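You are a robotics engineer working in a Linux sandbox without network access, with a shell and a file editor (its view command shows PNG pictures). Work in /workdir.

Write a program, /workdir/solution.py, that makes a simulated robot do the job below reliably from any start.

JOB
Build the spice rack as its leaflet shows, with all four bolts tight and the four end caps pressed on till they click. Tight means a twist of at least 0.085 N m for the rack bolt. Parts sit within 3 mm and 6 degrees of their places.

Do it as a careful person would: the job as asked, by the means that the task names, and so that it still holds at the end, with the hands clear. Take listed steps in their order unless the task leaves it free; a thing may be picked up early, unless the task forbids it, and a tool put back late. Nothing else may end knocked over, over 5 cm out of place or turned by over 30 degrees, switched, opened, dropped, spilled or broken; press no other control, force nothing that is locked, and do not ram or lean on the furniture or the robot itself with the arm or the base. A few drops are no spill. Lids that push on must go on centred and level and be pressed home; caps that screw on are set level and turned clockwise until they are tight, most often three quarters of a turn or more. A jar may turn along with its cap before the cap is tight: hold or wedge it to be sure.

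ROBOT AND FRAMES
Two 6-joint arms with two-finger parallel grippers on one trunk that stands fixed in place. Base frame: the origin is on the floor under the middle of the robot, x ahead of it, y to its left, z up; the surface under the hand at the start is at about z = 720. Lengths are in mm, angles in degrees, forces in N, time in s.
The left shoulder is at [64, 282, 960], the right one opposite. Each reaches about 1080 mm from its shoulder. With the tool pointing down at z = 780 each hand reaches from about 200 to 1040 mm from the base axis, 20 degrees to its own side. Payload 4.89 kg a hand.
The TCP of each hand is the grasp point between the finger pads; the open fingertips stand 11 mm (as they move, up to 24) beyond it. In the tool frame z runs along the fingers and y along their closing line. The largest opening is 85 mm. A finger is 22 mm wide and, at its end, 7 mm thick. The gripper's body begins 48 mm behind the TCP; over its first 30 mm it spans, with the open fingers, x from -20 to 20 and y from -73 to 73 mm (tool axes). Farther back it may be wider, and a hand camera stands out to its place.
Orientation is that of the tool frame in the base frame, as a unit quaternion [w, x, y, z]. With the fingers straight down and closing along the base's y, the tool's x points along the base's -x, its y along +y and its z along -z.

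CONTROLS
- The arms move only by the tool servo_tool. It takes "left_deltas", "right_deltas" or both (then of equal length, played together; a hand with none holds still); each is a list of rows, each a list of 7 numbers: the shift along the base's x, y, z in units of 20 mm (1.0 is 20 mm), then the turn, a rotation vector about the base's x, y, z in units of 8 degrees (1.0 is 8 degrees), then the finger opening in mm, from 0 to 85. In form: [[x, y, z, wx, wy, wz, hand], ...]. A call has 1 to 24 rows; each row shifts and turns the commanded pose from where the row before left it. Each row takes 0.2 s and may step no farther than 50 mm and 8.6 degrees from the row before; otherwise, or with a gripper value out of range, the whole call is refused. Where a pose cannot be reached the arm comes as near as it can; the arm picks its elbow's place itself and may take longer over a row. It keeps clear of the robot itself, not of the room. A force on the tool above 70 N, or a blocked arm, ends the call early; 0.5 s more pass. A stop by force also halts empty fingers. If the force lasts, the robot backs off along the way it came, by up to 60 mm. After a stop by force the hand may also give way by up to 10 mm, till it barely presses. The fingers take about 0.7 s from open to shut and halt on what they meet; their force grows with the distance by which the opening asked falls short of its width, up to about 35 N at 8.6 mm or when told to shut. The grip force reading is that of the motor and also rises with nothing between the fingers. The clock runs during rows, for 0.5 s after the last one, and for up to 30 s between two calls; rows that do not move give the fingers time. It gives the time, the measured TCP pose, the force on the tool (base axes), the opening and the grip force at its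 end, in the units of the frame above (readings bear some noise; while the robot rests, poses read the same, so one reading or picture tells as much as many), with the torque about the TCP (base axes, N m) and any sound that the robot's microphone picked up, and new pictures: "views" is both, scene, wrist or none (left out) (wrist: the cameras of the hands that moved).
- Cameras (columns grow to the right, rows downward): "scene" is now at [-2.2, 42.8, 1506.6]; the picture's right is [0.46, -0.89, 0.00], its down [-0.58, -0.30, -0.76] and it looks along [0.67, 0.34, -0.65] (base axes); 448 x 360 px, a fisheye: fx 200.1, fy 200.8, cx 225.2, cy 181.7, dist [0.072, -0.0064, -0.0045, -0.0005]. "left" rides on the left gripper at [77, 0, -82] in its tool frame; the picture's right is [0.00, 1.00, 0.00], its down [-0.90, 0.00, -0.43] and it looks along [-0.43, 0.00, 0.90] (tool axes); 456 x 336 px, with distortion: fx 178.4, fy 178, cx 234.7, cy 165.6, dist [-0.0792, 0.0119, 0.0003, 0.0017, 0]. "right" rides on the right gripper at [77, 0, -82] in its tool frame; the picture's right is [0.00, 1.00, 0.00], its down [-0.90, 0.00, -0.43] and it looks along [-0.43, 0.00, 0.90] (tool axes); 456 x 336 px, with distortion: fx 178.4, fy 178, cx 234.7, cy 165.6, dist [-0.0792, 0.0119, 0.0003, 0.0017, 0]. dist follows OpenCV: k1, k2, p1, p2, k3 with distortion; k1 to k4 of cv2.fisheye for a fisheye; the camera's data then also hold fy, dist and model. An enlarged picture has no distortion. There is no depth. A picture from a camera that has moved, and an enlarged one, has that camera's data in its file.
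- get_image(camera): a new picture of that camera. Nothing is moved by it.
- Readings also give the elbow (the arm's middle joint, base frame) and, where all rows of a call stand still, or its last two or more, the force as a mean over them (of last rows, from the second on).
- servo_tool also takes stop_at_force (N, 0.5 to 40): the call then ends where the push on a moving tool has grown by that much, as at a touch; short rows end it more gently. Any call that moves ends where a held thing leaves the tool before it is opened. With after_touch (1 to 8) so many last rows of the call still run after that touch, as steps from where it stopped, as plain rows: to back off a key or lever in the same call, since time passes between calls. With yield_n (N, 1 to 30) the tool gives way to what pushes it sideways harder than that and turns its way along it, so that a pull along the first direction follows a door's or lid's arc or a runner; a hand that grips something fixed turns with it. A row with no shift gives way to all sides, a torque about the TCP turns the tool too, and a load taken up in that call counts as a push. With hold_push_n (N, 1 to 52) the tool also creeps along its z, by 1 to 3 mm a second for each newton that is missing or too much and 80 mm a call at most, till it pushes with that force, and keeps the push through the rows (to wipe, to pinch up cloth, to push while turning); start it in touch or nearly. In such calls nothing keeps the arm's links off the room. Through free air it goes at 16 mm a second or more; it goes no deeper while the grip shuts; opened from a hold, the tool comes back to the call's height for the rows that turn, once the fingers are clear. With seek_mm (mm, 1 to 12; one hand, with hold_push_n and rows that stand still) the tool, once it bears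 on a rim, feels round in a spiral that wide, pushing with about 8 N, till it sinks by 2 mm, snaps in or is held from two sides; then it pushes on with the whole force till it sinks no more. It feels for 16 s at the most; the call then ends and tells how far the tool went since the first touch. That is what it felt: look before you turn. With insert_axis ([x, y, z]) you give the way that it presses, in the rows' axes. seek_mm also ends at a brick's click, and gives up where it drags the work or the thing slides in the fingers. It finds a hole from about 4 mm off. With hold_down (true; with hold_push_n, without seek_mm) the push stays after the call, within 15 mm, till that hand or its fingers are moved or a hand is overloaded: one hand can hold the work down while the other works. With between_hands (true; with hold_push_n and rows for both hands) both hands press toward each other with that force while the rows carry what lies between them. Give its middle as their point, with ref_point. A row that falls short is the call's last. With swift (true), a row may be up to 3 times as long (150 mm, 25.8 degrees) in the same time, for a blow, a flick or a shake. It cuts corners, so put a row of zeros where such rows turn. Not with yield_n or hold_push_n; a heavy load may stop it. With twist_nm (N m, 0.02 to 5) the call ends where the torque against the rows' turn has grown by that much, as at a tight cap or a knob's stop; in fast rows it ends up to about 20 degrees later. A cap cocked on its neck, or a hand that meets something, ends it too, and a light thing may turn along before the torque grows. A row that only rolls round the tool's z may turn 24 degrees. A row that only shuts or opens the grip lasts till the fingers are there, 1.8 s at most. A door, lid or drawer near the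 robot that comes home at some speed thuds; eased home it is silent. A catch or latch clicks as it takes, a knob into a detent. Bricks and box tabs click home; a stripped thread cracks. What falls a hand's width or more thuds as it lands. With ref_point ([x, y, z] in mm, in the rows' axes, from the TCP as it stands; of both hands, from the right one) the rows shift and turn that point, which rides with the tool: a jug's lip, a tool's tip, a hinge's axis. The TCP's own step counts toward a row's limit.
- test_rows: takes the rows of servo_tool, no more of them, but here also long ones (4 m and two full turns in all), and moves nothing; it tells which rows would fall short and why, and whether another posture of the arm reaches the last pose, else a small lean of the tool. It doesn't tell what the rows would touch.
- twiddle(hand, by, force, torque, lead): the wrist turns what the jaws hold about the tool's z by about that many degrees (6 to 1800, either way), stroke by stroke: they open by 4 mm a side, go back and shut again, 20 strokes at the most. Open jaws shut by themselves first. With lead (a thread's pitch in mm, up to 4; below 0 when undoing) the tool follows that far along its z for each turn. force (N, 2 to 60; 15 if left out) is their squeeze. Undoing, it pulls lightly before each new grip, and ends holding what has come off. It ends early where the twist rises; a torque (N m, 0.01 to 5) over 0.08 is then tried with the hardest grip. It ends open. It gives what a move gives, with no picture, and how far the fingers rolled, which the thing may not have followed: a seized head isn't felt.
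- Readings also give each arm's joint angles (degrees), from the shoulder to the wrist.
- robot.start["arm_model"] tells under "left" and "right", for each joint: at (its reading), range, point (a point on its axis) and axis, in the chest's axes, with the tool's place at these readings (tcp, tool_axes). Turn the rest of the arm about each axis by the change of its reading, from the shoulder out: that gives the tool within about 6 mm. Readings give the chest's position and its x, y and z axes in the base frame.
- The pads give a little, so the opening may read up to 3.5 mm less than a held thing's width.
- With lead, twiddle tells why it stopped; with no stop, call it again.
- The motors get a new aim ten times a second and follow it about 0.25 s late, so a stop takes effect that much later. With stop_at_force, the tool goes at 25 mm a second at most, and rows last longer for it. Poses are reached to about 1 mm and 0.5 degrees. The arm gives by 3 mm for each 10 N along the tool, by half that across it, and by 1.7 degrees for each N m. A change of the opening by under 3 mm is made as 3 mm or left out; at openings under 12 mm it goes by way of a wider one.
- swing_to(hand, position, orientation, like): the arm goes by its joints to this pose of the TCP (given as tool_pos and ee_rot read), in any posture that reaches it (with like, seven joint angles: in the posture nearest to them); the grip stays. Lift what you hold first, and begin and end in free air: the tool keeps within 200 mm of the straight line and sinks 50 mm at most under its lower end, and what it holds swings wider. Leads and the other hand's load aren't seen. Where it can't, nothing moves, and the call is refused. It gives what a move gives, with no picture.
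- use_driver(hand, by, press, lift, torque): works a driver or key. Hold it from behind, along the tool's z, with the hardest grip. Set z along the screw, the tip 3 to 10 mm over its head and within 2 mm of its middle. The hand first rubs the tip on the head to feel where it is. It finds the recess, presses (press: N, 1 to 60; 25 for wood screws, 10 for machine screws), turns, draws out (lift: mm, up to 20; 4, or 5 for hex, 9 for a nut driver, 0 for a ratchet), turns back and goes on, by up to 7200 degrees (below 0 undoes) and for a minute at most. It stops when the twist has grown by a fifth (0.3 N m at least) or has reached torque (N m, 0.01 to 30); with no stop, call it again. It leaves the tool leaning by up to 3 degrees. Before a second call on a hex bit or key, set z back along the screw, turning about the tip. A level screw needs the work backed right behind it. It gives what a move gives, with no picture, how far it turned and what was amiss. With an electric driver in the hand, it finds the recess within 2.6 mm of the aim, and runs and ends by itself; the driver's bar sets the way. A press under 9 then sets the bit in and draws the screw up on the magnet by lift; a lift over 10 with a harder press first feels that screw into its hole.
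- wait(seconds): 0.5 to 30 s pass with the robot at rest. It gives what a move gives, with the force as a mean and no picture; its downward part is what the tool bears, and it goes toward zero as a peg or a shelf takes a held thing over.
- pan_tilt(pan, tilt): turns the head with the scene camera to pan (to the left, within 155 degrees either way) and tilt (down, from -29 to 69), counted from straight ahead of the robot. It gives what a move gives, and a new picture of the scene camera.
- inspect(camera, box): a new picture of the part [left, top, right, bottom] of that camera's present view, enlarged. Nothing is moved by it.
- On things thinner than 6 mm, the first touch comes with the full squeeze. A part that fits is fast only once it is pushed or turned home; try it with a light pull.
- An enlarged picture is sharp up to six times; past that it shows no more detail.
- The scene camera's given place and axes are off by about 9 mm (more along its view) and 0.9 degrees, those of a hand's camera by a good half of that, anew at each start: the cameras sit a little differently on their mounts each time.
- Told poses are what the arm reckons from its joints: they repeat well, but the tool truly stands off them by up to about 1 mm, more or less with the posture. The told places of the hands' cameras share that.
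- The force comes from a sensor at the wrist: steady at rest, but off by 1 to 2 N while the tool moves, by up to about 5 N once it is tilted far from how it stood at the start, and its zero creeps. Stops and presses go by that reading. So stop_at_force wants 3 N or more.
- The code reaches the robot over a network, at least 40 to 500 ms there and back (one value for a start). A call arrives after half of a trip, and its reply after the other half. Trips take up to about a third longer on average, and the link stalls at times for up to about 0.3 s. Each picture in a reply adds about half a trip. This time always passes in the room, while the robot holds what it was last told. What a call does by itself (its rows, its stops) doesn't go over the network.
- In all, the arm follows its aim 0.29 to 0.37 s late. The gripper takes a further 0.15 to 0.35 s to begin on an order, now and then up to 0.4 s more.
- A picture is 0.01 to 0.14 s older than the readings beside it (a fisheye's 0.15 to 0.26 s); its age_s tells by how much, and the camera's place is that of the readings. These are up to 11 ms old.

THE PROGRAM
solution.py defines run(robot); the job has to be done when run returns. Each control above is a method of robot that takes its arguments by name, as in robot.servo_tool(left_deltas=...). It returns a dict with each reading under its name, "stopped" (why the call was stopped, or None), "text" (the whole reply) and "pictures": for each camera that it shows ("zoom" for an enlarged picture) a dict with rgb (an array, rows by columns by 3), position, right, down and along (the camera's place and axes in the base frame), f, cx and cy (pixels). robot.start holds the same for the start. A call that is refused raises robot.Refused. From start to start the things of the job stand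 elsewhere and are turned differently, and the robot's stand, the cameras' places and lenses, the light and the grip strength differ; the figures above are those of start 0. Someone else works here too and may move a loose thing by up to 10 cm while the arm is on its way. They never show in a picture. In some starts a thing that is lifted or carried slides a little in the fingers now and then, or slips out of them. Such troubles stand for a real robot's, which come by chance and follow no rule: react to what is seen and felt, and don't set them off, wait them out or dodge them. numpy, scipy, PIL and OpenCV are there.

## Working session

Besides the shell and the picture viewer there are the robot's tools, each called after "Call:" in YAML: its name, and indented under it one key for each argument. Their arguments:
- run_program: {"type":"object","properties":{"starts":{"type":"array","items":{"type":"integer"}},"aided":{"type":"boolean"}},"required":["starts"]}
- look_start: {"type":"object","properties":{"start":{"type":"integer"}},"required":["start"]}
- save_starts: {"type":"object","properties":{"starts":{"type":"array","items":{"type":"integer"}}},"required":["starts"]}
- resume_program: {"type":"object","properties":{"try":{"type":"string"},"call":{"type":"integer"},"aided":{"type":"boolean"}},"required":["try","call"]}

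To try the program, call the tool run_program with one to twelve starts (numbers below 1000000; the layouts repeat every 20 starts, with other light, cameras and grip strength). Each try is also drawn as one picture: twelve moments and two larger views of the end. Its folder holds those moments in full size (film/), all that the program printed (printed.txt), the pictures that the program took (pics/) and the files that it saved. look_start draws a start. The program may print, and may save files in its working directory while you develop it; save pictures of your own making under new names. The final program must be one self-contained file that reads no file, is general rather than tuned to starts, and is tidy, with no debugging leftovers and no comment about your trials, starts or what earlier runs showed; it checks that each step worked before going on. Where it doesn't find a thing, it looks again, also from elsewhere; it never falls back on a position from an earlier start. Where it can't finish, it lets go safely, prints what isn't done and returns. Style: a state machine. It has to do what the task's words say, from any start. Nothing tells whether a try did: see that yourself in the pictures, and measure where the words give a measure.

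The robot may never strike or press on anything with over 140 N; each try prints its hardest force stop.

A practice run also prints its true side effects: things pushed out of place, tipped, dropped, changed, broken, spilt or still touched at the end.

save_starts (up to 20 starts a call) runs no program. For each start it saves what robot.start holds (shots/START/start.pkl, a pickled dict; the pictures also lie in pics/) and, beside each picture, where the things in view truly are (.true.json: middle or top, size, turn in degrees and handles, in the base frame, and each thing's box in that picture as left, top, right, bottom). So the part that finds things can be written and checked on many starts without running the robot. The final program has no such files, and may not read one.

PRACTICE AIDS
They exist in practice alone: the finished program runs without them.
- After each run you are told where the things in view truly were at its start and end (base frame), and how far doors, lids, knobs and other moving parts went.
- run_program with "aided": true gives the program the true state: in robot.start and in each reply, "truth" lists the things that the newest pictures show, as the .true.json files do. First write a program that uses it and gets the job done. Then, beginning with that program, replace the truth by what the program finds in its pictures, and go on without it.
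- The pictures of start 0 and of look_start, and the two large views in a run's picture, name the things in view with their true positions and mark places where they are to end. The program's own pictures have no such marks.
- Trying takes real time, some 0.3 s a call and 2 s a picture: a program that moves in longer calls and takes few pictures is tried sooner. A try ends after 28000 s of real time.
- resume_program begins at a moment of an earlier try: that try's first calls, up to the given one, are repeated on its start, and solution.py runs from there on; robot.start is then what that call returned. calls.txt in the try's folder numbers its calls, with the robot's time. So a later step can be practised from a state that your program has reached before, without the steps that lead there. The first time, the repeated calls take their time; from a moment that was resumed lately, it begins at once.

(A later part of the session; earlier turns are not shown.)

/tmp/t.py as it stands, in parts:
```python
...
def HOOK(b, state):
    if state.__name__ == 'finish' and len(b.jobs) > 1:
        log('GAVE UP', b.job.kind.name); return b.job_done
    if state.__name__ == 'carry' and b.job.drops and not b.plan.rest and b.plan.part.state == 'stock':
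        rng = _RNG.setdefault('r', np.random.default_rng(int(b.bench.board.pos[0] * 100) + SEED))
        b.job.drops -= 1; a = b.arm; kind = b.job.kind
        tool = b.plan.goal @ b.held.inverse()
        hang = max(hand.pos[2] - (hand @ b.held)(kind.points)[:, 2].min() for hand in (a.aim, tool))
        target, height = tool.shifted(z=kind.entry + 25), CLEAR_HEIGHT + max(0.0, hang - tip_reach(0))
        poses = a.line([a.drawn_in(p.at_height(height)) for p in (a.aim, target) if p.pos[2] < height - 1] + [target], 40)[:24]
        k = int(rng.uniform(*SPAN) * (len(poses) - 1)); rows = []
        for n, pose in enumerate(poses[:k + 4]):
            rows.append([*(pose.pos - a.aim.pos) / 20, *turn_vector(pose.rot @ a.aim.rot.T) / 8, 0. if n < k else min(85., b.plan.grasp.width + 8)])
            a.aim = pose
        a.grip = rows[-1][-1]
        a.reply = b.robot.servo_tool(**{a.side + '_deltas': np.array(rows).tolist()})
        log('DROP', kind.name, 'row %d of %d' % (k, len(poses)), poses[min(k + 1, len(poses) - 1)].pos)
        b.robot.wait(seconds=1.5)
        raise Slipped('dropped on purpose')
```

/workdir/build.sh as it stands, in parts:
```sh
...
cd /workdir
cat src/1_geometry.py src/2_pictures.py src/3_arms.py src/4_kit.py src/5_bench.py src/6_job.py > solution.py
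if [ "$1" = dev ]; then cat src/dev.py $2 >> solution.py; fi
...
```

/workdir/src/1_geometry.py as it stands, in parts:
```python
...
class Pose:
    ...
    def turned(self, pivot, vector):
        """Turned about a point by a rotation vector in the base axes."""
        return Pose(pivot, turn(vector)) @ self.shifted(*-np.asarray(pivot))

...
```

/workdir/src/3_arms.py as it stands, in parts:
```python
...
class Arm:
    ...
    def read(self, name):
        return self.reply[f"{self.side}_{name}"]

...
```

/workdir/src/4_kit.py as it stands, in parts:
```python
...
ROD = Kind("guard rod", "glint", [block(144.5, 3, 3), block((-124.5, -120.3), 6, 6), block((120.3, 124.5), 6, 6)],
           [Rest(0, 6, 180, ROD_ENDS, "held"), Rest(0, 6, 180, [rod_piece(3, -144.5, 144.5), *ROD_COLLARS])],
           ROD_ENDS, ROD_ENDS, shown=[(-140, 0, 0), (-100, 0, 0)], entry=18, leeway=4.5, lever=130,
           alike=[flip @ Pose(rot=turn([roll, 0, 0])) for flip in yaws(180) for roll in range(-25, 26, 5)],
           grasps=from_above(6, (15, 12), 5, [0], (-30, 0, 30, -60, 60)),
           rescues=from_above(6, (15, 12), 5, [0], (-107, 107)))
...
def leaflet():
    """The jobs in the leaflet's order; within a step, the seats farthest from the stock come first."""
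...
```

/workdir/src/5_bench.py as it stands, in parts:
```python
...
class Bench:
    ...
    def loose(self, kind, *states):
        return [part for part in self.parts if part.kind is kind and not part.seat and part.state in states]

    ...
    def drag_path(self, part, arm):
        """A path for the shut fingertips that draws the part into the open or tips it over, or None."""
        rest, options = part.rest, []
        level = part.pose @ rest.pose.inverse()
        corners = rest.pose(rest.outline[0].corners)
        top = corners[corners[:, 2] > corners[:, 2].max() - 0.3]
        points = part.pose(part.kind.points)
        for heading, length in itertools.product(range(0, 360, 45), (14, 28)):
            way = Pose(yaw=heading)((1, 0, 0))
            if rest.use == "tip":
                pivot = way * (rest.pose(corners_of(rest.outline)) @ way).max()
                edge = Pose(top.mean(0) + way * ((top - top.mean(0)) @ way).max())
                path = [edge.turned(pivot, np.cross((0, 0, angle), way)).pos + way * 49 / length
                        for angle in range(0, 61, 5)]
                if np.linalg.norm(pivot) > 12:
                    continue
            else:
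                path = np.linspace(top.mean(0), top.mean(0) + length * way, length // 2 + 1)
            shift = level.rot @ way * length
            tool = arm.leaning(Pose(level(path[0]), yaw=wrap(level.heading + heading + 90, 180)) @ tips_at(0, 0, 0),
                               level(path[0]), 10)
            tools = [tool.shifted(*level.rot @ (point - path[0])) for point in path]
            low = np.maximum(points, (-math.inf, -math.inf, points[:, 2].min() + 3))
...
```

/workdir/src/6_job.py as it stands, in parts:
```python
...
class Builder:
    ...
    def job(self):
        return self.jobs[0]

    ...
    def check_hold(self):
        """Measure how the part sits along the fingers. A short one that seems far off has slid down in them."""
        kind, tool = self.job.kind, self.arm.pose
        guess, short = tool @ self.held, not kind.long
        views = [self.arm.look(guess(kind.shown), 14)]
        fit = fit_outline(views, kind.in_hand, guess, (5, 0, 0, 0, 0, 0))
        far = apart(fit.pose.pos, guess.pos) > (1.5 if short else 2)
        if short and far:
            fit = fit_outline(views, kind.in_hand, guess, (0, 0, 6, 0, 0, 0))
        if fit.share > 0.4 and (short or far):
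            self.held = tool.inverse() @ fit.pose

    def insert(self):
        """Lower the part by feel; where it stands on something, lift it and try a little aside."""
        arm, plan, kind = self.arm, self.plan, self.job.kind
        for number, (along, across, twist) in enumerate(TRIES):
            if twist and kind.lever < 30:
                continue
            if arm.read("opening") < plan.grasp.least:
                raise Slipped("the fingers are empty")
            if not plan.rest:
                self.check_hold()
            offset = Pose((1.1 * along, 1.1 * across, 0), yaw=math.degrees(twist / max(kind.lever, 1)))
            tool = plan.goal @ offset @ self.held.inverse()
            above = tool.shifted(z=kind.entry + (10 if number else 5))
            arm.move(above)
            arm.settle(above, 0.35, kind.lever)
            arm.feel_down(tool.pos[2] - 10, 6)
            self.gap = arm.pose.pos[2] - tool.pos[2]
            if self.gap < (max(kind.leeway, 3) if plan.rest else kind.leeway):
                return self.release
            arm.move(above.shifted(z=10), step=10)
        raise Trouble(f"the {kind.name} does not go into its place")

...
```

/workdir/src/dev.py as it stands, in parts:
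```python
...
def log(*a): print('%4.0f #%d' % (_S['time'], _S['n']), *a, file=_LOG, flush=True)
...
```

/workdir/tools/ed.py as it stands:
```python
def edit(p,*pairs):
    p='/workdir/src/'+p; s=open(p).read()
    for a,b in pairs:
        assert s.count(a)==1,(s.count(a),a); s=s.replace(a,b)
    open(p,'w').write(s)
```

```bash
cd /workdir && for s in 43 49; do echo == $s; awk '/JOB fit guard/{f=1} /JOB fit end cap/{f=0} f' runs/030_start$s/log.txt | cut -c1-170; done; for s in 40 42 43 46 49 58; do echo -n "$s: "; awk '/JOB/{if(k)printf "%s%d ",k,c; k=substr($5,1,2); c=0; if($4!="fit")k=""} /feel/{c++} END{print k c}' runs/030_start$s/log.txt; done
```

```text
== 43
1446 #406 JOB fit guard rod [ 50.   0. 156.] attempt 1
1460 #411   rack True [758.82  29.78   0.  ] h0.02 n4 miss 0.29 tilt 16
1466 #413   measure guard rod p94 [ 0.35 -1.26  0.  ] h-0.13 share 0.94 
1466 #413   plan right o15 c0 y-0 t0 s244 y90 t0 s45 cpu 12
1488 #423   hold p95 [0. 0. 0.] share 0.93 raw [-0.89  0.    0.01] 
1496 #428     settled [-0.02  0.02] -0.50
1501 #429     feel True gap 0.2 o 6.0 F [-0.1, -0.3, 0.9] T [0.01, -0.01, 0.09]
1508 #433   measure guard rod p96 [-0.54 -0.42  0.  ] h0.19 share 0.91 
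1508 #433 JOB fit guard rod [-50.   0. 156.] attempt 1
1514 #437   rack True [758.69  29.65   0.  ] h0.03 n4 miss 0.11 tilt 16
1519 #439   measure guard rod p99 [ 0.36 -1.28  0.  ] h-0.19 share 0.96 
1519 #439   plan right o15 c0 y-0 t15 s253 y90 t0 s129 cpu 13
1539 #447   hold p100 [0. 0. 0.] share 1.00 raw [-1.11 -0.   -0.  ] 
1543 #449     settled [0.29 0.04] -0.03
1546 #450     feel True gap 10.3 o 6.0 F [0.4, -0.2, 0.7] T [0.09, 0.0, -0.01]
1548 #452   hold p101 [-2.11 -0.    0.  ] share 0.88 raw [-2.11 -0.    0.  ] 
1553 #455     settled [-0.31  0.03] -0.03
1557 #456     feel True gap 6.4 o 5.6 F [0.0, -0.8, 0.6] T [0.17, 0.04, -0.03]
1559 #458   hold p102 [2.17 0.   0.  ] share 0.96 raw [2.17 0.   0.  ] 
1567 #463     settled [ 0.09 -0.4 ] -0.20
1571 #464     feel True gap 9.3 o 5.6 F [0.3, 0.0, 0.8] T [-0.14, 0.03, 0.02]
1573 #466   hold p103 [-2.26  0.    0.01] share 0.98 raw [-2.26  0.    0.01] 
1581 #471     settled [-0.51 -0.66] -0.11
1585 #472     feel True gap 4.8 o 5.6 F [3.3, -0.4, -0.1] T [0.06, -0.03, 0.01]
1587 #474   hold p104 [0. 0. 0.] share 0.98 raw [1.75 0.   0.01] 
1595 #479     settled [-0.21  0.13] 0.29
1600 #480     feel True gap 4.8 o 5.6 F [-0.7, -0.5, 0.6] T [0.12, 0.05, -0.06]
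1602 #482   hold p105 [0. 0. 0.] share 0.96 raw [1.58 0.   0.01] 
1604 #483     settled [ 0.18 -0.07] 0.18
1608 #484     feel True gap 4.8 o 6.0 F [0.1, -0.9, 0.8] T [0.27, 0.06, -0.14]
1610 #486   hold p106 [0. 0. 0.] share 0.92 raw [ 1.91 -0.   -0.  ] 
1618 #491     settled [-0.4  -0.07] 0.08
1623 #492     feel True gap 4.7 o 6.0 F [0.0, -0.6, 1.2] T [0.11, 0.04, 0.05]
1624 #494   hold p107 [0. 0. 0.] share 0.92 raw [1.63 0.   0.01] 
1628 #496     settled [-0.21 -0.16] -0.03
1632 #497     feel True gap 4.7 o 5.6 F [-0.2, -0.5, 0.3] T [0.21, 0.02, -0.01]
1634 #499   hold p108 [0. 0. 0.] share 0.99 raw [1.84 0.   0.01] 
1636 #500     settled [ 0.09 -0.06] -0.03
1642 #501     feel True gap -2.4 o 5.6 F [-0.1, 0.0, 0.9] T [-0.08, 0.01, -0.03]
1649 #505   measure guard rod p109 [-0.3  -0.19  0.  ] h0.00 share 0.92 
1658 #508   touch -0.70
== 49
1490 #393 JOB fit guard rod [ 50.   0. 156.] attempt 1
1504 #398   rack True [808.67 -70.81   0.  ] h0.23 n4 miss 0.16 tilt 14
1509 #400   measure guard rod p93 [ 0.38 -0.98  0.  ] h0.10 share 0.94 
1509 #400   plan right o15 c0 y-0 t0 s220 y90 t0 s43 cpu 12
1526 #406   hold p94 [0. 0. 0.] share 0.96 raw [ 0.23 -0.   -0.  ] 
1534 #411     settled [-0.09  0.1 ] -0.15
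1537 #412     feel True gap 6.5 o 5.6 F [0.5, 0.4, 1.3] T [-0.04, 0.0, 0.0]
1539 #414   hold p95 [0. 0. 0.] share 0.95 raw [1.54 0.   0.  ] 
1547 #419     settled [-0.08  0.4 ] -0.39
1552 #420     feel True gap 6.5 o 6.0 F [-0.3, 0.7, 0.8] T [0.01, 0.03, 0.11]
1554 #422   hold p96 [0. 0. 0.] share 0.86 raw [1.8  0.   0.01] 
1555 #423     settled [-0.19  0.2 ] 0.09
1561 #424     feel True gap -0.4 o 5.6 F [0.6, 0.9, 1.7] T [-0.21, 0.01, 0.01]
1568 #428   measure guard rod p97 [-0.38  0.53  0.  ] h0.13 share 0.90 
1568 #428 JOB fit guard rod [-50.   0. 156.] attempt 1
1574 #432   rack True [808.76 -70.79   0.  ] h0.25 n4 miss 0.09 tilt 12
1579 #434   measure guard rod p100 [ 0.59 -0.87  0.  ] h0.02 share 0.95 
1579 #434   plan right o15 c0 y-0 t15 s224 y90 t0 s133 cpu 13
1600 #442   hold p101 [0. 0. 0.] share 0.90 raw [ 0.5  0.  -0. ] 
1605 #445     settled [0.11 0.21] 0.08
1609 #446     feel True gap 0.2 o 6.0 F [0.5, 0.4, 0.8] T [-0.04, 0.04, -0.01]
1616 #450   measure guard rod p102 [0.53 0.24 0.  ] h0.10 share 0.94 
40: sl0 sl1 sl1 sl1 si1 si1 up0 up1 bo1 bo1 bo1 bo1 sl1 sl1 gu1 gu1 en1 en1 en1 en1 0
42: sl0 sl1 sl1 sl1 si1 si1 up0 up1 bo1 bo0 bo0 bo1 bo0 bo0 bo0 bo0 bo0 bo0 bo0 bo0 bo0 bo0 bo0 bo0 bo0
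43: sl0 sl1 sl1 sl1 si1 si1 up0 up1 bo1 bo2 bo1 bo1 sl1 sl1 gu1 gu9 en1 en1 en1 en1 0
46: sl0 sl1 sl1 sl1 si1 si1 up0 up1 bo1 bo1 bo1 bo1 sl1 sl1 gu1 gu1 en1 en1 en1 en1 0
49: sl0 sl1 sl1 sl1 si1 si1 up0 up1 bo1 bo1 bo1 bo1 sl1 sl1 gu3 gu1 en1 en1 en1 en1 0
58: sl0 sl1 sl1 sl1 si1 si1 up0 up1 bo1 bo1 bo1 bo0 bo0 bo0 bo0 bo1 bo0 bo1 bo0 bo1 bo0 bo1 bo0 bo0 bo0 bo0 bo0
```

```bash
cd /workdir && for d in runs/0{1[5-9],2[0-9],30}_*; do [ -f $d/log.txt ] && awk -v d=$(basename $d) '/JOB/{if(s)print d,s; s=""; f=($0~/JOB fit guard/)} f&&/hold/{match($0,/raw \[[^]]*\]/); split(substr($0,RSTART+5,RLENGTH-6),a," "); s=s" raw "a[1]} f&&/feel/{match($0,/gap [-0-9.]*/); s=s" "substr($0,RSTART,RLENGTH)" |"}' $d/log.txt; done | cut -c1-150
```

```text
022_start1  raw 
022_start1  raw  raw  gap 0.0 |
022_start1  raw  raw  gap 0.1 |
022_start2  raw  raw  gap -0.2 |
022_start3  raw  raw  gap -1.5 |
022_start3  raw  raw  gap -0.0 |
024_start10  raw  gap -0.0 |
024_start10  raw  gap 0.3 |
024_start12  raw  gap -0.1 |
024_start12  raw  gap 0.2 |
024_start4  raw  gap 0.0 |
024_start4  raw  gap -0.1 |
024_start6  raw  gap 1.3 |
024_start6  raw  gap -0.1 |
024_start7  raw  gap 0.0 |
024_start7  raw  gap 6.4 |
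024_start8  raw  gap 0.2 |
024_start8  raw  gap 0.3 |
024_start9  raw  gap -0.1 |
024_start9  raw  gap -0.3 |
026_start13  raw -0.1 gap -0.0 |
026_start13  raw -0.31 gap 0.1 |
026_start9  raw 0.23 gap -0.0 |
026_start9  raw 0.23 gap -0.3 |
028_start24  raw -0.21 gap 10.1 | raw -1.17 gap -0.6 |
028_start24  raw -0.83 gap 9.3 | raw -1.37 gap -0.9 |
028_start32  raw 0.5 gap -0.5 |
028_start32  raw -3.55 gap -3.9 |
030_start40  raw -1.1 gap 0.1 |
030_start40  raw -0.89 gap 0.2 |
030_start43  raw -0.89 gap 0.2 |
030_start43  raw -1.11 gap 10.3 | raw -2.11 gap 6.4 | raw 2.17 gap 9.3 | raw -2.26 gap 4.8 | raw 1.75 gap 4.8 | raw 1.58 gap 4.8 | raw 1.91 gap 4.7 | 
030_start46  raw -0.49 gap -0.0 |
030_start46  raw -0.6 gap -0.2 |
030_start49  raw 0.23 gap 6.5 | raw 1.54 gap 6.5 | raw 1.8 gap -0.4 |
030_start49  raw 0.5 gap 0.2 |
```

```bash
cd /workdir && for k in slat side upper bolt end; do echo "== $k"; for d in runs/0{26,30}_*; do awk -v k="$k" '/JOB/{if(s)printf "%s ;",s; s=""; f=($0~"JOB fit "k)} f&&/hold/{match($0,/raw \[[^]]*\]/); split(substr($0,RSTART+5,RLENGTH-6),a," "); s=s" r"a[1]} f&&/feel/{match($0,/gap [-0-9.]*/); s=s" g"substr($0,RSTART+4,RLENGTH-4)} END{print ""}' $d/log.txt; done; done | cut -c1-150
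```

```text
== slat
 r-0.31 g0.2 ; r-0.14 g0.0 ; r-0.36 g0.0 ; r-0.57 g0.1 ; r-0.92 g-0.1 ;
 r0.1 g-0.0 ; r-0.36 g-0.1 ; r0.38 g0.1 ; r0.54 g-0.1 ; r-0.42 g-0.0 ;
 r-0.92 g-0.6 ; r-0.75 g-0.3 ; r-0.57 g-0.1 ; r-0.85 g-0.4 ; r-0. g0.8 ;
 r-0.36 g-0.3 ; r-0.58 g-0.0 ; r-0.14 g0.2 ;
 r-0.43 g-0.2 ; r-1.03 g-0.1 ; r-0.46 g-0.1 ; r-0.37 g-0.2 ; r-0.62 g0.1 ;
 r-0. g0.1 ; r-0.21 g0.3 ; r-0.61 g0.1 ; r0. g0.2 ; r-0.15 g-0.2 ;
 r0. g0.1 ; r-0.99 g0.1 ; r-0.48 g-0.4 ; r-0.45 g-0.0 ; r-0.76 g-0.1 ;
 r0.26 g-0.1 ; r-0.19 g0.4 ; r-0.42 g-0.0 ;
== side
 r-0.35 g0.2 ; r0. g0.1 ;
 r0.52 g-0.0 ; r-0.59 g-0.0 ;
 r-0.26 g-0.1 ; r0.15 g-0.0 ;
 r-0.84 g-0.2 ; r0.46 g0.1 ;
 r0.14 g0.0 ; r0.14 g0.1 ;
 r-0.29 g0.1 ; r-0.82 g0.1 ;
 r-0. g0.2 ; r0.42 g0.2 ;
 r0.17 g0.1 ; r-0.44 g0.3 ;
== upper
 r0.14 g-0.1 ;
 r0.66 g-0.7 ;
 r-0.3 g1.0 ;
 r-0.45 g-0.0 ;
 r-0.16 g-0.1 ;
 r0.57 g0.5 ;
 r0.61 g0.0 ;
 r0.29 g-0.0 ;
== bolt
 r0.57 g-0.2 ; r-0.22 g0.4 ; r0.41 g-0.2 ; r-0.1 g0.1 ;
 r0.6 g-0.6 ; r0.24 g-0.5 ; r0.2 g-0.2 ; r-0.21 g-0.4 ;
 r-0.08 g0.4 ; r0.17 g0.8 ; r0.37 g-0.0 ; r0.01 g0.2 ;
 r-0.08 g-0.0 ; g0.4 ;
 r0.57 g-0.1 ; r0.43 g1.4 r-0. g-2.0 ; r-0.33 g-0.0 ; r0.07 g-0.3 ;
 r0.11 g-0.3 ; r-0.29 g-0.1 ; r0.89 g-0.2 ; r0.28 g-0.4 ;
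 r0.78 g-0.2 ; r-0.22 g-0.1 ; r0. g0.2 ; r-0.21 g-0.2 ;
 r0.53 g0.0 ; r0.93 g-0.5 ; r-0.06 g0.2 ; g-7.5 ; g-8.1 ; g-3.3 ; g-2.3 ;
== end
 r0.15 g-0.5 ; r0.5 g-0.2 ; r0.33 g-0.1 ; r0.55 g-0.4 ;
 r0.36 g0.7 ; r0.37 g-0.6 ; r0. g-0.7 ; r0.16 g-0.5 ;
 r0.42 g-0.6 ; r-0.16 g1.4 ; r-0.27 g-0.1 ; r0.93 g-0.8 ;

 r0.05 g-0.6 ; r0.6 g-0.4 ; r0.42 g-0.4 ; r0.52 g-0.3 ;
 r0.4 g-0.4 ; r0.31 g-0.2 ; r0.46 g-0.3 ; r0.6 g-0.4 ;
 r0.33 g-0.4 ; r0.5 g-0.4 ; r0.17 g-0.6 ; r0.77 g-0.4 ;
```

```bash
cd /workdir && python3 - <<'E'
exec(open('/workdir/tools/ed.py').read())
edit('6_job.py',("        if fit.share > 0.4 and (short or far):\n","        if fit.share > 0.4 and (short or far or kind is ROD):\n"),
("            if not plan.rest:\n                self.check_hold()\n","            if not plan.rest and not (number and kind.long):\n                self.check_hold()\n"))
edit('5_bench.py',('''        for heading, length in itertools.product(range(0, 360, 45), (14, 28)):''','''        for heading, (length, lead) in itertools.product(range(0, 360, 45), ((14, 3.5), (28, 1.5))):'''),
('''                path = [edge.turned(pivot, np.cross((0, 0, angle), way)).pos + way * 49 / length
                        for angle in range(0, 61, 5)]
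''','''                path = [edge.turned(pivot, np.cross((0, 0, angle), way)).pos + lead * way for angle in range(0, 61, 5)]
'''))
edit('drops2.py',("""        log('GAVE UP', b.job.kind.name); return b.job_done
""","""        log('GAVE UP', b.job.kind.name)
        if b.job.kind.large: return None
        for p in b.bench.loose(b.job.kind, 'astray', 'missing', 'lost'): p.state = 'gone'
        return b.job_done
"""))
E
cat > /tmp/sc.py <<'E'
DROPS = {'bolt': 1, 'end cap': 1, 'guard rod': 1}
SPAN = (0.0, 0.8)
SEED = 2
def SKIP(k, j): return k in (10, 11)
E
cat /tmp/sc.py src/drops2.py > /tmp/t.py && ./build.sh dev /tmp/t.py; python3 - <<'E'
exec(open('/workdir/tools/off.py').read())
print([(k,j.kind.name) for k,j in enumerate(j for j in leaflet() if j.action=='fit')])
E
```

```text
1937 solution.py
[(0, 'slat'), (1, 'slat'), (2, 'slat'), (3, 'side frame'), (4, 'side frame'), (5, 'upper shelf'), (6, 'bolt'), (7, 'bolt'), (8, 'bolt'), (9, 'bolt'), (10, 'slat'), (11, 'slat'), (12, 'guard rod'), (13, 'guard rod'), (14, 'end cap'), (15, 'end cap'), (16, 'end cap'), (17, 'end cap')]
```

Call:
run_program:
  starts: [22,25,28,39]
  aided: true

```text
start 22: the simulator could not run this start; take another

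start 25: the simulator could not run this start; take another

start 28: the simulator could not run this start; take another

start 39: the simulator could not run this start; take another
```

```bash
cd /workdir; ls runs | tail -6; df -h /workdir /tmp | cat; free -g | head -2; python3 -m py_compile solution.py && wc -l solution.py; ls runs/031* 2>/dev/null | head -20
```

```text
030_start49
030_start58
031_start22
031_start25
031_start28
031_start39
Filesystem      Size  Used Avail Use% Mounted on
/dev/vda        252G  2.7G   79G   4% /
/dev/vda        252G  2.7G   79G   4% /
               total        used        free      shared  buff/cache   available
Mem:               3           0           3           0           0           3
1937 solution.py
runs/031_start22:
log.txt
pics
printed.txt
solution.py

runs/031_start25:
log.txt
pics
printed.txt
solution.py

runs/031_start28:
log.txt
pics
printed.txt
solution.py

runs/031_start39:
log.txt
```

```bash
cd /workdir && for s in 22 25 28 39; do d=runs/031_start$s; echo "== $s $(ls $d/pics 2>/dev/null | wc -l) pics"; ls -la --time-style=full-iso $d | awk '{print $5,$6,substr($7,1,8),$9}' | tail -n +4; ls -lt --time-style=full-iso $d/pics | sed -n 2p; tail -4 $d/log.txt | cut -c1-200; tail -3 $d/printed.txt; done; ps aux | head -20
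```

```text
== 22 510 pics
36864 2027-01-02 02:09:21 .link
27842 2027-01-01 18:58:05 log.txt
20480 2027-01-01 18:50:45 pics
524 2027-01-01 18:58:05 printed.txt
97280 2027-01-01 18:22:41 solution.py
-rw-r--r-- 1 agent agent    270 1970-01-01 00:00:00.000000000 +0000 000_left.json
1762 #770 TROUBLE in drag no bolt can be taken
1781 #772 JOB fit bolt [ -18.  -135.   144.6] attempt 13
1781 #772   drag
1781 #772 TROUBLE in drag no bolt can be taken
trouble: no bolt can be taken
trouble: no bolt can be taken
trouble: no bolt can be taken
== 25 378 pics
36864 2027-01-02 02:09:21 .link
23996 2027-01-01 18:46:28 log.txt
16384 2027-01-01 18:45:55 pics
834 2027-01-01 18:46:28 printed.txt
97280 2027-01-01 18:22:41 solution.py
-rw-r--r-- 1 agent agent    273 1970-01-01 00:00:00.000000000 +0000 000_left.json
1481 #693 TROUBLE in drag no bolt can be taken
1487 #695 JOB fit bolt [ -18.  -135.   144.6] attempt 15
1487 #695   drag
1487 #695 TROUBLE in drag no bolt can be taken
trouble: no bolt can be taken
trouble: no bolt can be taken
trouble: no bolt can be taken
== 28 306 pics
36864 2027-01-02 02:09:21 .link
19094 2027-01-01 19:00:49 log.txt
12288 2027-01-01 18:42:45 pics
791 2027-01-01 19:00:49 printed.txt
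97280 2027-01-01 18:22:41 solution.py
-rw-r--r-- 1 agent agent    271 1970-01-01 00:00:00.000000000 +0000 000_left.json
1582 #523 TROUBLE in drag no bolt can be taken
1617 #525 JOB fit bolt [  18.  -135.   144.6] attempt 15
1617 #525   drag
1617 #525 TROUBLE in drag no bolt can be taken
trouble: no bolt can be taken
trouble: no bolt can be taken
trouble: no bolt can be taken
== 39 280 pics
32768 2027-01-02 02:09:20 .link
16905 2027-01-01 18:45:24 log.txt
12288 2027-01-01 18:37:39 pics
534 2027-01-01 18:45:24 printed.txt
97280 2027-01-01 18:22:40 solution.py
-rw-r--r-- 1 agent agent    273 1970-01-01 00:00:00.000000000 +0000 000_left.json
1202 #493 TROUBLE in drag no bolt can be taken
1224 #495 JOB fit bolt [ -18.  -135.   144.6] attempt 15
1224 #495   drag
1224 #495 TROUBLE in drag no bolt can be taken
trouble: no bolt can be taken
trouble: no bolt can be taken
trouble: no bolt can be taken
USER       PID %CPU %MEM    VSZ   RSS TTY      STAT START   TIME COMMAND
root         1  0.2  0.3  65792 13724 ?        S<Ll Jan01   3:54 /process_api --firecracker-init --addr 0.0.0.0:2024 --max-ws-buffer-size 32768 --block-local-connections --log-vsock-port 5002 --control-vsock-port 5001 --listen-vsock-port 2024 --tcp-readiness-only --auth-required
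root         2  0.0  0.0      0     0 ?        S    Jan01   0:00 [kthreadd]
root         3  0.0  0.0      0     0 ?        S    Jan01   0:00 [pool_workqueue_release]
root         4  0.0  0.0      0     0 ?        I<   Jan01   0:00 [kworker/R-rcu_gp]
root         5  0.0  0.0      0     0 ?        I<   Jan01   0:00 [kworker/R-sync_wq]
root         6  0.0  0.0      0     0 ?        I<   Jan01   0:00 [kworker/R-kvfree_rcu_reclaim]
root         7  0.0  0.0      0     0 ?        I<   Jan01   0:00 [kworker/R-slub_flushwq]
root         8  0.0  0.0      0     0 ?        I<   Jan01   0:00 [kworker/R-netns]
root        10  0.0  0.0      0     0 ?        I<   Jan01   0:00 [kworker/0:0H-kblockd]
root        13  0.0  0.0      0     0 ?        I<   Jan01   0:00 [kworker/R-mm_percpu_wq]
root        14  0.0  0.0      0     0 ?        S    Jan01   0:00 [ksoftirqd/0]
root        15  0.0  0.0      0     0 ?        I    Jan01   0:05 [rcu_preempt]
root        16  0.0  0.0      0     0 ?        S    Jan01   0:00 [rcu_exp_par_gp_kthread_worker/0]
root        17  0.0  0.0      0     0 ?        S    Jan01   0:00 [rcu_exp_gp_kthread_worker]
root        18  0.0  0.0      0     0 ?        S    Jan01   0:00 [migration/0]
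root        19  0.0  0.0      0     0 ?        I<   Jan01   0:00 [kworker/R-vmap_drain]
root        20  0.0  0.0      0     0 ?        I<   Jan01   0:00 [kworker/R-vmap_drain_helpers]
root        21  0.0  0.0      0     0 ?        S    Jan01   0:00 [cpuhp/0]
root        22  0.0  0.0      0     0 ?        S    Jan01   0:00 [cpuhp/1]
```

```bash
cd /workdir && for s in 22 25; do echo "== $s"; awk '/DROP/{f=1} f' runs/031_start$s/log.txt | grep -v "pattern\|measure\|settled\|JOB\|find_missing\| rack " | cut -c1-190 | uniq -f2 | head -90; done
```

```text
== 22
 377 #192 DROP bolt row 3 of 21 [ 600.09 -234.61  239.71]
 379 #193 TROUBLE in carry dropped on purpose
 379 #193     at [ 624.8 -163.   238.9] h179.89 from [ 600.09 -234.61   22.  ] to [779.17 265.66 144.6 ]
 410 #208   examine p57 False {1: '1.06/0.44', 2: '1.01/0.54'} [ 600.09 -234.61   22.  ] cpu 15
 432 #218   examine p62 False {0: '0.18/0.14', 1: '1.03/0.49', 2: '1.01/0.53'} [ 600.09 -234.61    6.  ] cpu 20
 447 #224   examine p65 True {0: '0.72/0.39', 1: '1.53/0.95', 2: '1.12/0.75'} [ 639.99 -162.48   16.6 ] h-174.59 rest 1 tilt 77.0 T-d [-0.8 -0.3  0.3] yaw -171.0 tilt 77 cpu 24
 455 #226   plan right o22 c55 y165 t0 s302 y-20 t0 s196 rest 1 [ 760.09 -237.92    6.2 ] h0.00 cpu 26
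 485 #237     feel True gap -0.4 o 6.1 F [-0.1, -0.6, 1.5] T [0.09, 0.06, 0.0]
 508 #251   examine p72 True {1: '1.23/0.90', 2: '1.00/0.73'} [ 762.74 -233.44    6.2 ] h-22.98 rest 1 tilt 77.0 T-d [-1.  -1.2 -0.3] yaw -20.0 tilt 77 cpu 31
 516 #253   plan right o20 c0 y-113 t52 s300 y0 t25 s466 rest 0 [ 600.09 -234.61   28.5 ] h0.00 cpu 31
 546 #265     feel True gap -0.5 o 9.7 F [0.4, -0.9, -0.1] T [0.12, 0.08, 0.02]
 565 #274   plan left o18 c0 y0 t0 s76 y-0 t0 s168 cpu 31
 585 #284   hold p77 [0.23 0.   0.  ] share 0.70 raw [0.23 0.   0.  ] T-d [-0.5  0.5  0.4] yaw 90.0 tilt 0
 592 #288     feel True gap -0.4 o 8.4 F [-1.1, -0.5, 0.9] T [0.02, -0.18, 0.01]
 605 #298   plan left o18 c0 y0 t0 s53 y-0 t0 s202 cpu 32
 620 #303     ['heard: thud']
 620 #303 DROP bolt row 13 of 20 [718.3  150.29 240.21]
 622 #304 TROUBLE in carry dropped on purpose
 622 #304     at [735.4 226.  240.3] h179.66 from [ 635.39 -234.78   22.  ] to [743.37 265.81 144.6 ]
 652 #319   examine p87 False {0: '0.21/0.14', 1: '1.05/0.44', 2: '0.96/0.54'} [ 635.39 -234.78   22.  ] cpu 38
 673 #329   examine p92 False {0: '0.19/0.15', 1: '1.03/0.49', 2: '1.00/0.53'} [ 635.39 -233.78    6.  ] cpu 43
 692 #337   examine p96 False {0: '0.15/0.12', 1: '1.06/0.44', 2: '1.00/0.52'} [ 600.39 -233.78    6.  ] cpu 48
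 701 #339   examine p97 False {} [ 697.01 -177.9    12.2 ] cpu 48
 704 #341   examine p98 False {} [ 692.52 -189.39   12.2 ] cpu 50
 724 #350   examine p102 False {1: '0.87/0.63'} [699.21 261.24  12.2 ] cpu 55
 733 #354   examine p104 False {1: '1.13/0.61', 2: '0.91/0.43'} [760.99 210.23  12.2 ] cpu 57
 747 #362   examine p108 False {1: '1.07/0.61'} [679.31 295.11  12.2 ] cpu 61
 760 #368   examine p111 False {0: '0.13/0.05', 1: '1.24/0.70', 2: '1.23/0.78'} [725.21 274.24  12.2 ] cpu 65
 777 #376   examine p115 False {1: '1.16/0.66', 2: '0.97/0.57'} [696.59 219.4   12.2 ] cpu 70
 789 #382   examine p118 False {0: '0.39/0.21', 1: '1.34/0.75'} [724.88 296.11  12.2 ] cpu 73
 801 #388   examine p121 False {0: '0.47/0.35'} [764.6  292.11   6.  ] cpu 73
 813 #398   examine p126 False {1: '1.11/0.61', 2: '0.98/0.57'} [743.06 262.73 133.  ] cpu 79
 828 #406   examine p130 True {1: '0.96/0.67', 2: '1.30/0.66'} [784.5  221.23 132.52] h1.12 rest 2 tilt 156.7 T-d [-3.2 44.1 -4.3] yaw 90.0 tilt 0 cpu 85
 828 #406   drag
 842 #409     feel True gap -3.2 o 0.0 F [-1.2, -0.6, 1.2] T [0.08, -0.13, 0.02]
 859 #420   examine p134 False {1: '0.76/0.48'} [800.36 221.74 132.52] cpu 91
 875 #428   examine p138 False {1: '0.83/0.58', 0: '0.46/0.35', 2: '1.10/0.58'} [715.95 229.38  12.2 ] cpu 95
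 886 #432   examine p140 False {1: '0.93/0.57', 2: '0.99/0.66'} [835.66 253.95  12.2 ] cpu 97
 894 #436   examine p142 False {1: '0.88/0.53'} [835.82 283.64  12.2 ] cpu 99
 908 #444   examine p146 False {0: '0.24/0.14', 1: '0.66/0.37', 2: '0.95/0.48'} [730.65 235.77  12.2 ] cpu 103
 915 #446   examine p147 False {} [779.48 216.52  12.2 ] cpu 105
 919 #448   examine p148 False {} [835.33 257.51  12.2 ] cpu 106
 925 #452   examine p150 False {1: '1.20/0.63', 2: '1.09/0.65'} [770.5  235.23   6.  ] cpu 109
 940 #462   examine p155 False {1: '1.06/0.60', 2: '0.98/0.58'} [742.06 262.73 133.  ] cpu 114
 953 #470   examine p159 True {1: '1.02/0.64', 2: '1.42/0.68'} [739.06 220.25 131.56] h5.92 rest 2 tilt 165.9 T-d [36.9 44.8 -3.8] yaw 90.0 tilt 0 cpu 119
 953 #470   drag
 966 #474     feel True gap -1.5 o 0.0 F [-0.8, -0.6, 0.4] T [0.08, -0.12, 0.02]
 982 #485   examine p163 False {1: '1.15/0.61', 2: '1.13/0.55'} [738.88 205.85 131.56] cpu 124
1000 #495   examine p168 False {0: '0.36/0.20', 1: '1.13/0.71', 2: '0.84/0.58'} [697.83 218.5   12.2 ] cpu 128
1012 #501   examine p171 False {1: '0.82/0.55'} [700.43 260.19  12.2 ] cpu 132
1025 #507   examine p174 False {0: '0.17/0.07', 1: '0.89/0.49', 2: '0.75/0.42'} [721.29 252.    12.2 ] cpu 136
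1036 #511   examine p176 False {1: '0.92/0.48'} [806.83 236.5   12.2 ] cpu 139
1049 #517   examine p179 False {0: '0.25/0.13', 1: '0.78/0.46', 2: '0.91/0.55'} [721.06 277.25   6.  ] cpu 142
1058 #521   examine p181 False {0: '0.39/0.21', 1: '1.15/0.62', 2: '0.85/0.49'} [697.83 180.5   12.2 ] cpu 145
1069 #527   examine p184 False {0: '0.38/0.19', 1: '0.80/0.56', 2: '0.50/0.35'} [697.92 232.01  12.2 ] cpu 148
1079 #531   examine p186 False {1: '0.87/0.50'} [804.06 214.25   6.  ] cpu 150
1094 #541   examine p191 False {1: '1.09/0.59', 2: '0.95/0.58'} [742.06 262.73 133.  ] cpu 156
1109 #549   examine p195 False {1: '0.97/0.65', 2: '1.34/0.67'} [778.06 221.73 133.  ] cpu 161
1123 #557   examine p199 True {1: '1.05/0.71'} [738.53 214.54 139.2 ] h-40.97 rest 1 tilt 77.0 T-d [34.  44.2 -1.3] yaw 90.0 tilt 0 cpu 166
1133 #559   plan left o19 c41 y15 t0 s193 y56 t0 s280 rest 1 [640.08 122.07   6.2 ] h0.00 cpu 169
1144 #565 TROUBLE in pick the fingers did not get hold of the bolt
1156 #575   examine p204 True {1: '1.02/0.63', 2: '1.37/0.70'} [746.73 217.03 131.96] h-34.40 rest 2 tilt 160.6  cpu 174
1156 #575   drag
1171 #580     feel True gap -1.3 o 0.0 F [-0.2, -0.6, 0.5] T [0.1, -0.02, 0.01]
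1186 #591   examine p208 False {1: '1.07/0.51'} [756.69 227.51 131.96] cpu 179
1202 #599   examine p212 False {0: '0.35/0.19', 1: '0.84/0.60', 2: '0.59/0.38'} [696.63 232.75  12.2 ] cpu 183
1208 #601   examine p213 False {} [816.73 225.03   6.  ] cpu 184
1219 #607   examine p216 False {0: '0.39/0.24', 1: '1.04/0.60', 2: '0.75/0.51'} [696.63 189.75  12.2 ] cpu 187
1231 #613   examine p219 False {0: '0.21/0.17', 1: '0.85/0.50', 2: '0.86/0.45'} [718.25 278.89  12.2 ] cpu 191
1247 #621   examine p223 False {0: '0.31/0.18', 1: '0.72/0.38', 2: '0.61/0.36'} [718.2  257.17  12.2 ] cpu 195
1258 #625   examine p225 False {1: '1.04/0.59'} [803.63 211.75  12.2 ] cpu 197
1268 #631   examine p228 True {0: '0.47/0.27', 1: '1.24/0.72', 2: '1.09/0.62'} [740.23 224.5   33.2 ] h108.78 rest 1 tilt 77.0  cpu 201
1295 #637   plan left o18 c0 y0 t0 s30 y-0 t0 s202 cpu 215
1314 #646   hold p232 [-0.04  0.    0.  ] share 0.71 raw [-0.04  0.    0.  ] T-d [0.3 0.1 0.2] yaw -90.0 tilt 0
1324 #652     feel True gap 0.2 o 8.4 F [-0.2, -1.3, 0.5] T [0.16, -0.01, 0.02]
1360 #663   plan right o18 c0 y0 t0 s256 y-0 t0 s74 cpu 230
1377 #672     ['heard: thud']
1377 #672 DROP bolt row 3 of 14 [ 705.56 -234.77  241.01]
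1379 #673 TROUBLE in carry dropped on purpose
1379 #673     at [ 725.7 -167.7  242.1] h-180.00 from [ 705.35 -234.06   22.  ] to [779.39  -3.42 144.6 ]
1396 #683   examine p240 True {0: '0.75/0.62', 1: '1.41/0.95', 2: '1.21/0.75'} [ 703.34 -236.28   19.97] h-47.21 rest 1 tilt 77.0 T-d [-0.4 -0.3  0.9] yaw 139.0 tilt 85 cpu 234
1418 #685   plan right o20 c46 y-0 t0 s252 y47 t0 s203 rest 1 [ 760.09 -237.92    6.2 ] h0.00 cpu 250
1448 #700     feel True gap -1.9 o 9.7 F [-0.1, -0.4, 0.8] T [0.03, -0.04, -0.04]
1465 #710   examine p245 True {1: '1.22/0.92', 2: '1.00/0.69'} [ 754.33 -237.2     6.2 ] h-41.16 rest 1 tilt 77.0 T-d [-0.8 -1.  -0.3] yaw 179.0 tilt 77 cpu 254
1486 #712   plan right o20 c0 y-131 t52 s342 y0 t25 s365 rest 0 [ 705.35 -234.06   28.5 ] h0.00 cpu 268
1522 #727     feel True gap -0.7 o 9.7 F [0.8, 0.1, 1.2] T [-0.02, 0.13, -0.03]
1550 #735   plan right o18 c0 y0 t0 s256 y-0 t0 s74 cpu 283
1564 #741   hold p250 [-0.66  0.   -0.  ] share 0.55 raw [-0.66  0.   -0.  ] T-d [-0.  -0.7  0.6] yaw -19.0 tilt 2
1568 #743     feel True gap -0.3 o 9.7 F [-1.2, 0.2, 0.9] T [-0.01, -0.05, -0.03]
1572 #747   drag
== 25
 399 #196 DROP bolt row 7 of 21 [ 641.68 -180.49  241.8 ]
 402 #197 TROUBLE in carry dropped on purpose
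 402 #197     at [ 669.7 -111.1  241.7] h154.56 from [ 599.69 -335.51   22.  ] to [778.58 165.36 144.6 ]
 432 #212   examine p57 False {0: '0.16/0.12', 1: '1.02/0.54', 2: '0.89/0.50'} [ 599.69 -335.51   22.  ] cpu 15
 455 #222   examine p62 False {0: '0.16/0.15', 1: '0.96/0.47', 2: '0.93/0.51'} [ 599.69 -335.51    6.  ] cpu 20
 463 #224   examine p63 False {} [ 646.69 -279.79   12.2 ] cpu 20
 478 #232   examine p67 False {0: '0.16/0.13', 1: '1.02/0.49', 2: '0.93/0.51'} [ 603.81 -351.13   12.2 ] cpu 26
 486 #234   examine p68 False {} [ 591.81 -390.13   12.2 ] cpu 26
 490 #236   examine p69 False {} [ 610.69 -275.51   12.  ] cpu 26
 505 #246   examine p74 False {0: '0.39/0.26', 1: '1.16/0.60', 2: '0.99/0.60'} [730.03 -58.39   6.  ] cpu 32
 521 #252   examine p77 False {0: '0.23/0.17', 1: '0.93/0.60', 2: '0.59/0.35'} [ 611.31 -173.39   12.2 ] cpu 36
 536 #260   examine p81 True {0: '0.30/0.23', 1: '1.00/0.63', 2: '1.26/0.87'} [ 640.48 -170.7     0.  ] h-90.51 rest 2 tilt 180.0 T-d [-0.5 -3.3 -4.5] yaw -36.0 tilt 77 cpu 41
 551 #266   plan right o18 c0 y-0 t12 s400 y30 t12 s33 cpu 42
 569 #274   hold p85 [-0.63  0.    0.  ] share 0.86 raw [-0.63  0.    0.  ] T-d [ 0.5  0.4 -0.2] yaw -60.0 tilt 0
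 577 #279     feel True gap 0.2 o 8.4 F [-0.2, -0.6, 0.4] T [0.09, -0.01, 0.06]
 592 #289   plan right o18 c0 y-0 t6 s339 y15 t6 s32 cpu 42
 603 #294     ['heard: thud']
 603 #294 DROP bolt row 4 of 20 [ 675.17 -296.64  241.1 ]
 606 #295 TROUBLE in carry dropped on purpose
 606 #295     at [ 686.  -218.9  241.3] h-176.43 from [ 670.32 -335.13   22.  ] to [742.75 165.48 144.6 ]
 626 #307   examine p94 True {0: '0.65/0.46', 1: '1.32/0.81', 2: '0.97/0.63'} [ 682.23 -329.     20.2 ] h115.39 rest 1 tilt 77.0 T-d [8.2 3.6 1.7] yaw -40.0 tilt 77 cpu 48
 636 #309   plan right o21 c47 y120 t0 s307 y5 t0 s223 rest 1 [ 759.83 -338.91    6.2 ] h-0.01 cpu 50
 646 #312 TROUBLE in pick the fingers did not get hold of the bolt
 670 #325   examine p100 True {0: '0.61/0.49', 1: '1.29/0.81', 2: '0.97/0.60'} [ 682.25 -328.9    20.  ] h115.98 rest 1 tilt 77.0 T-d [8.2 3.5 1.9] yaw -40.0 tilt 77 cpu 56
 680 #327   plan right o21 c47 y120 t0 s307 y4 t0 s223 rest 1 [ 759.83 -338.91    6.2 ] h-0.01 cpu 57
 693 #332 TROUBLE in pick the fingers did not get hold of the bolt
 717 #345   examine p106 True {0: '0.61/0.50', 1: '1.30/0.85', 2: '0.99/0.62'} [ 682.11 -328.76   20.03] h116.55 rest 1 tilt 77.0 T-d [8.3 3.5 1.9] yaw -40.0 tilt 77 cpu 63
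 727 #347   plan right o21 c47 y120 t0 s307 y3 t0 s223 rest 1 [ 759.83 -338.91    6.2 ] h-0.01 cpu 64
 738 #351 TROUBLE in pick the fingers did not get hold of the bolt
 762 #364   examine p112 True {0: '0.60/0.49', 1: '1.32/0.82', 2: '0.97/0.60'} [ 681.8  -328.54   19.9 ] h118.42 rest 1 tilt 77.0 T-d [8.5 3.5 2. ] yaw -40.0 tilt 77 cpu 70
 779 #370   plan right o18 c0 y-0 t6 s304 y15 t6 s32 cpu 70
 797 #379   hold p116 [0.78 0.   0.01] share 0.88 raw [0.78 0.   0.01] T-d [-1.5 -0.3  0.9] yaw -75.0 tilt 2
 807 #385     feel True gap 0.4 o 8.4 F [0.8, -1.5, 1.6] T [0.24, 0.07, 0.03]
 813 #389   drag
 823 #392     feel True gap -0.6 o 0.0 F [0.1, -0.3, 1.4] T [0.08, 0.08, 0.01]
 841 #402   examine p121 True {0: '0.18/0.17', 1: '1.46/0.91', 2: '0.95/0.51'} [ 673.31 -307.35    6.2 ] h-129.11 rest 1 tilt 77.0 T-d [-0.7  0.6 -0.3] yaw 92.0 tilt 77 cpu 76
 850 #404   plan right o21 c43 y-90 t0 s302 y39 t0 s223 rest 1 [ 759.83 -338.91    6.2 ] h-0.01 cpu 77
 860 #408 TROUBLE in pick the fingers did not get hold of the bolt
 880 #418   examine p126 True {0: '0.37/0.27', 1: '1.45/0.90', 2: '1.11/0.76'} [ 673.41 -307.24    6.2 ] h-129.24 rest 1 tilt 77.0 T-d [-0.8  0.5 -0.3] yaw 92.0 tilt 77 cpu 83
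 890 #420   plan right o21 c43 y-90 t0 s302 y39 t0 s223 rest 1 [ 759.83 -338.91    6.2 ] h-0.01 cpu 84
 898 #422 TROUBLE in pick the fingers did not get hold of the bolt
 917 #432   examine p131 True {0: '0.40/0.29', 1: '1.44/0.90', 2: '1.04/0.69'} [ 673.42 -307.23    6.2 ] h-128.93 rest 1 tilt 77.0 T-d [-0.9  0.4 -0.3] yaw 92.0 tilt 77 cpu 89
 926 #434   plan right o21 c43 y-90 t0 s302 y39 t0 s223 rest 1 [ 759.83 -338.91    6.2 ] h-0.01 cpu 90
 934 #436 TROUBLE in pick the fingers did not get hold of the bolt
 953 #446   examine p136 True {0: '0.38/0.25', 1: '1.45/0.91', 2: '1.06/0.74'} [ 673.25 -307.1     6.2 ] h-128.89 rest 1 tilt 77.0 T-d [-0.7  0.3 -0.3] yaw 92.0 tilt 77 cpu 94
 953 #446   drag
 970 #452     feel True gap -2.9 o 0.0 F [0.2, 0.1, 0.7] T [0.02, 0.09, 0.0]
 990 #463   examine p140 True {0: '0.35/0.25', 1: '1.50/0.98', 2: '1.03/0.70'} [ 676.77 -303.82    6.2 ] h-128.38 rest 1 tilt 77.0 T-d [-0.3 -0.  -0.3] yaw -140.0 tilt 77 cpu 99
 999 #465   plan right o21 c43 y-90 t0 s297 y38 t0 s223 rest 1 [ 759.83 -338.91    6.2 ] h-0.01 cpu 100
1025 #475     feel True gap 0.1 o 9.5 F [0.2, -0.1, 0.4] T [0.07, 0.08, 0.01]
1042 #485   examine p145 True {1: '1.14/0.88', 2: '0.87/0.63'} [ 750.29 -338.19    6.2 ] h-52.92 rest 1 tilt 77.0 T-d [ 0.1  0.2 -0.3] yaw -56.0 tilt 77 cpu 105
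1051 #487   plan right o20 c0 y-143 t52 s371 y-0 t25 s426 rest 0 [ 670.32 -335.13   28.5 ] h-0.01 cpu 106
1084 #500     feel True gap -0.6 o 8.4 F [2.0, -1.2, 1.2] T [0.17, 0.39, 0.09]
1099 #508   plan right o18 c0 y-0 t0 s311 y0 t0 s120 cpu 106
1116 #516     ['heard: thud']
1116 #516 DROP bolt row 5 of 14 [ 701.61 -268.83  240.  ]
1118 #517 TROUBLE in carry dropped on purpose
1118 #517     at [ 733.1 -203.4  239. ] h-179.66 from [ 671.31 -334.69   22.  ] to [ 779.01 -105.19  144.6 ]
1135 #527   examine p153 False {0: '0.18/0.16', 1: '1.06/0.56', 2: '0.92/0.53'} [ 671.31 -334.69   22.  ] cpu 111
1157 #537   examine p158 False {0: '0.19/0.17', 1: '1.02/0.54', 2: '0.94/0.54'} [ 670.31 -334.69    6.  ] cpu 117
1177 #545   examine p162 False {0: '0.20/0.16', 1: '0.96/0.48', 2: '0.88/0.52'} [ 705.31 -334.69    6.  ] cpu 122
1197 #553   examine p166 False {0: '0.18/0.14', 1: '0.99/0.45', 2: '0.91/0.51'} [ 635.31 -334.69    6.  ] cpu 128
1217 #561   examine p170 False {0: '0.18/0.12', 1: '0.98/0.49', 2: '0.93/0.53'} [ 601.31 -334.69    6.  ] cpu 133
1237 #569   examine p174 True {0: '0.32/0.24', 1: '1.37/0.97', 2: '0.98/0.68'} [ 671.75 -314.42    6.2 ] h-13.74 rest 1 tilt 77.0 T-d [-0.7  0.4 -0.3] yaw -154.0 tilt 77 cpu 138
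1248 #571   plan right o13 c36 y75 t0 s306 y44 t0 s223 rest 1 [ 753.98 -336.48    6.2 ] h-45.01 cpu 141
1275 #584     feel True gap -0.1 o 9.5 F [1.4, -0.3, 0.3] T [0.09, 0.22, 0.03]
1293 #594   examine p179 True {1: '1.16/0.91', 2: '0.94/0.67'} [ 754.88 -336.63    6.2 ] h-45.52 rest 1 tilt 77.0 T-d [-0.8 -0.2 -0.3] yaw 175.0 tilt 77 cpu 145
1300 #596   plan right o20 c0 y-136 t52 s356 y-0 t25 s425 rest 0 [ 671.31 -334.69   28.5 ] h-0.01 cpu 146
1333 #609     feel True gap 5.4 o 8.7 F [2.2, -1.0, 1.8] T [0.18, 0.43, 0.09]
1338 #612     feel True gap 5.2 o 8.7 F [3.3, -0.5, 0.8] T [0.1, 0.5, 0.05]
1344 #615     feel True gap 4.2 o 8.7 F [1.9, -0.4, 1.1] T [0.12, 0.43, 0.04]
1356 #622     feel True gap 5.0 o 8.7 F [2.2, -1.3, 0.9] T [0.22, 0.4, 0.09]
1367 #629     feel True gap 5.2 o 8.4 F [1.9, -1.3, 1.2] T [0.22, 0.35, 0.08]
1378 #636     feel True gap 5.2 o 8.4 F [2.2, -0.8, 2.2] T [0.13, 0.47, 0.07]
1390 #643     feel True gap -0.6 o 8.4 F [1.8, -1.0, 1.9] T [0.19, 0.37, 0.09]
1405 #651   plan right o18 c0 y-0 t0 s312 y0 t0 s120 cpu 146
1418 #657   hold p184 [-0.11 -0.    0.  ] share 0.89 raw [-0.11 -0.    0.  ] T-d [-0.   0.4  1. ] yaw -30.0 tilt 0
1428 #663     feel True gap 0.1 o 9.5 F [0.6, -0.5, 1.5] T [0.1, 0.23, 0.0]
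1434 #667   drag
1434 #667 TROUBLE in drag no bolt can be taken
1437 #669   drag
1437 #669 TROUBLE in drag no bolt can be taken
1440 #671   drag
1440 #671 TROUBLE in drag no bolt can be taken
1444 #673   drag
1444 #673 TROUBLE in drag no bolt can be taken
1447 #675   drag
1447 #675 TROUBLE in drag no bolt can be taken
1451 #677   drag
1451 #677 TROUBLE in drag no bolt can be taken
```

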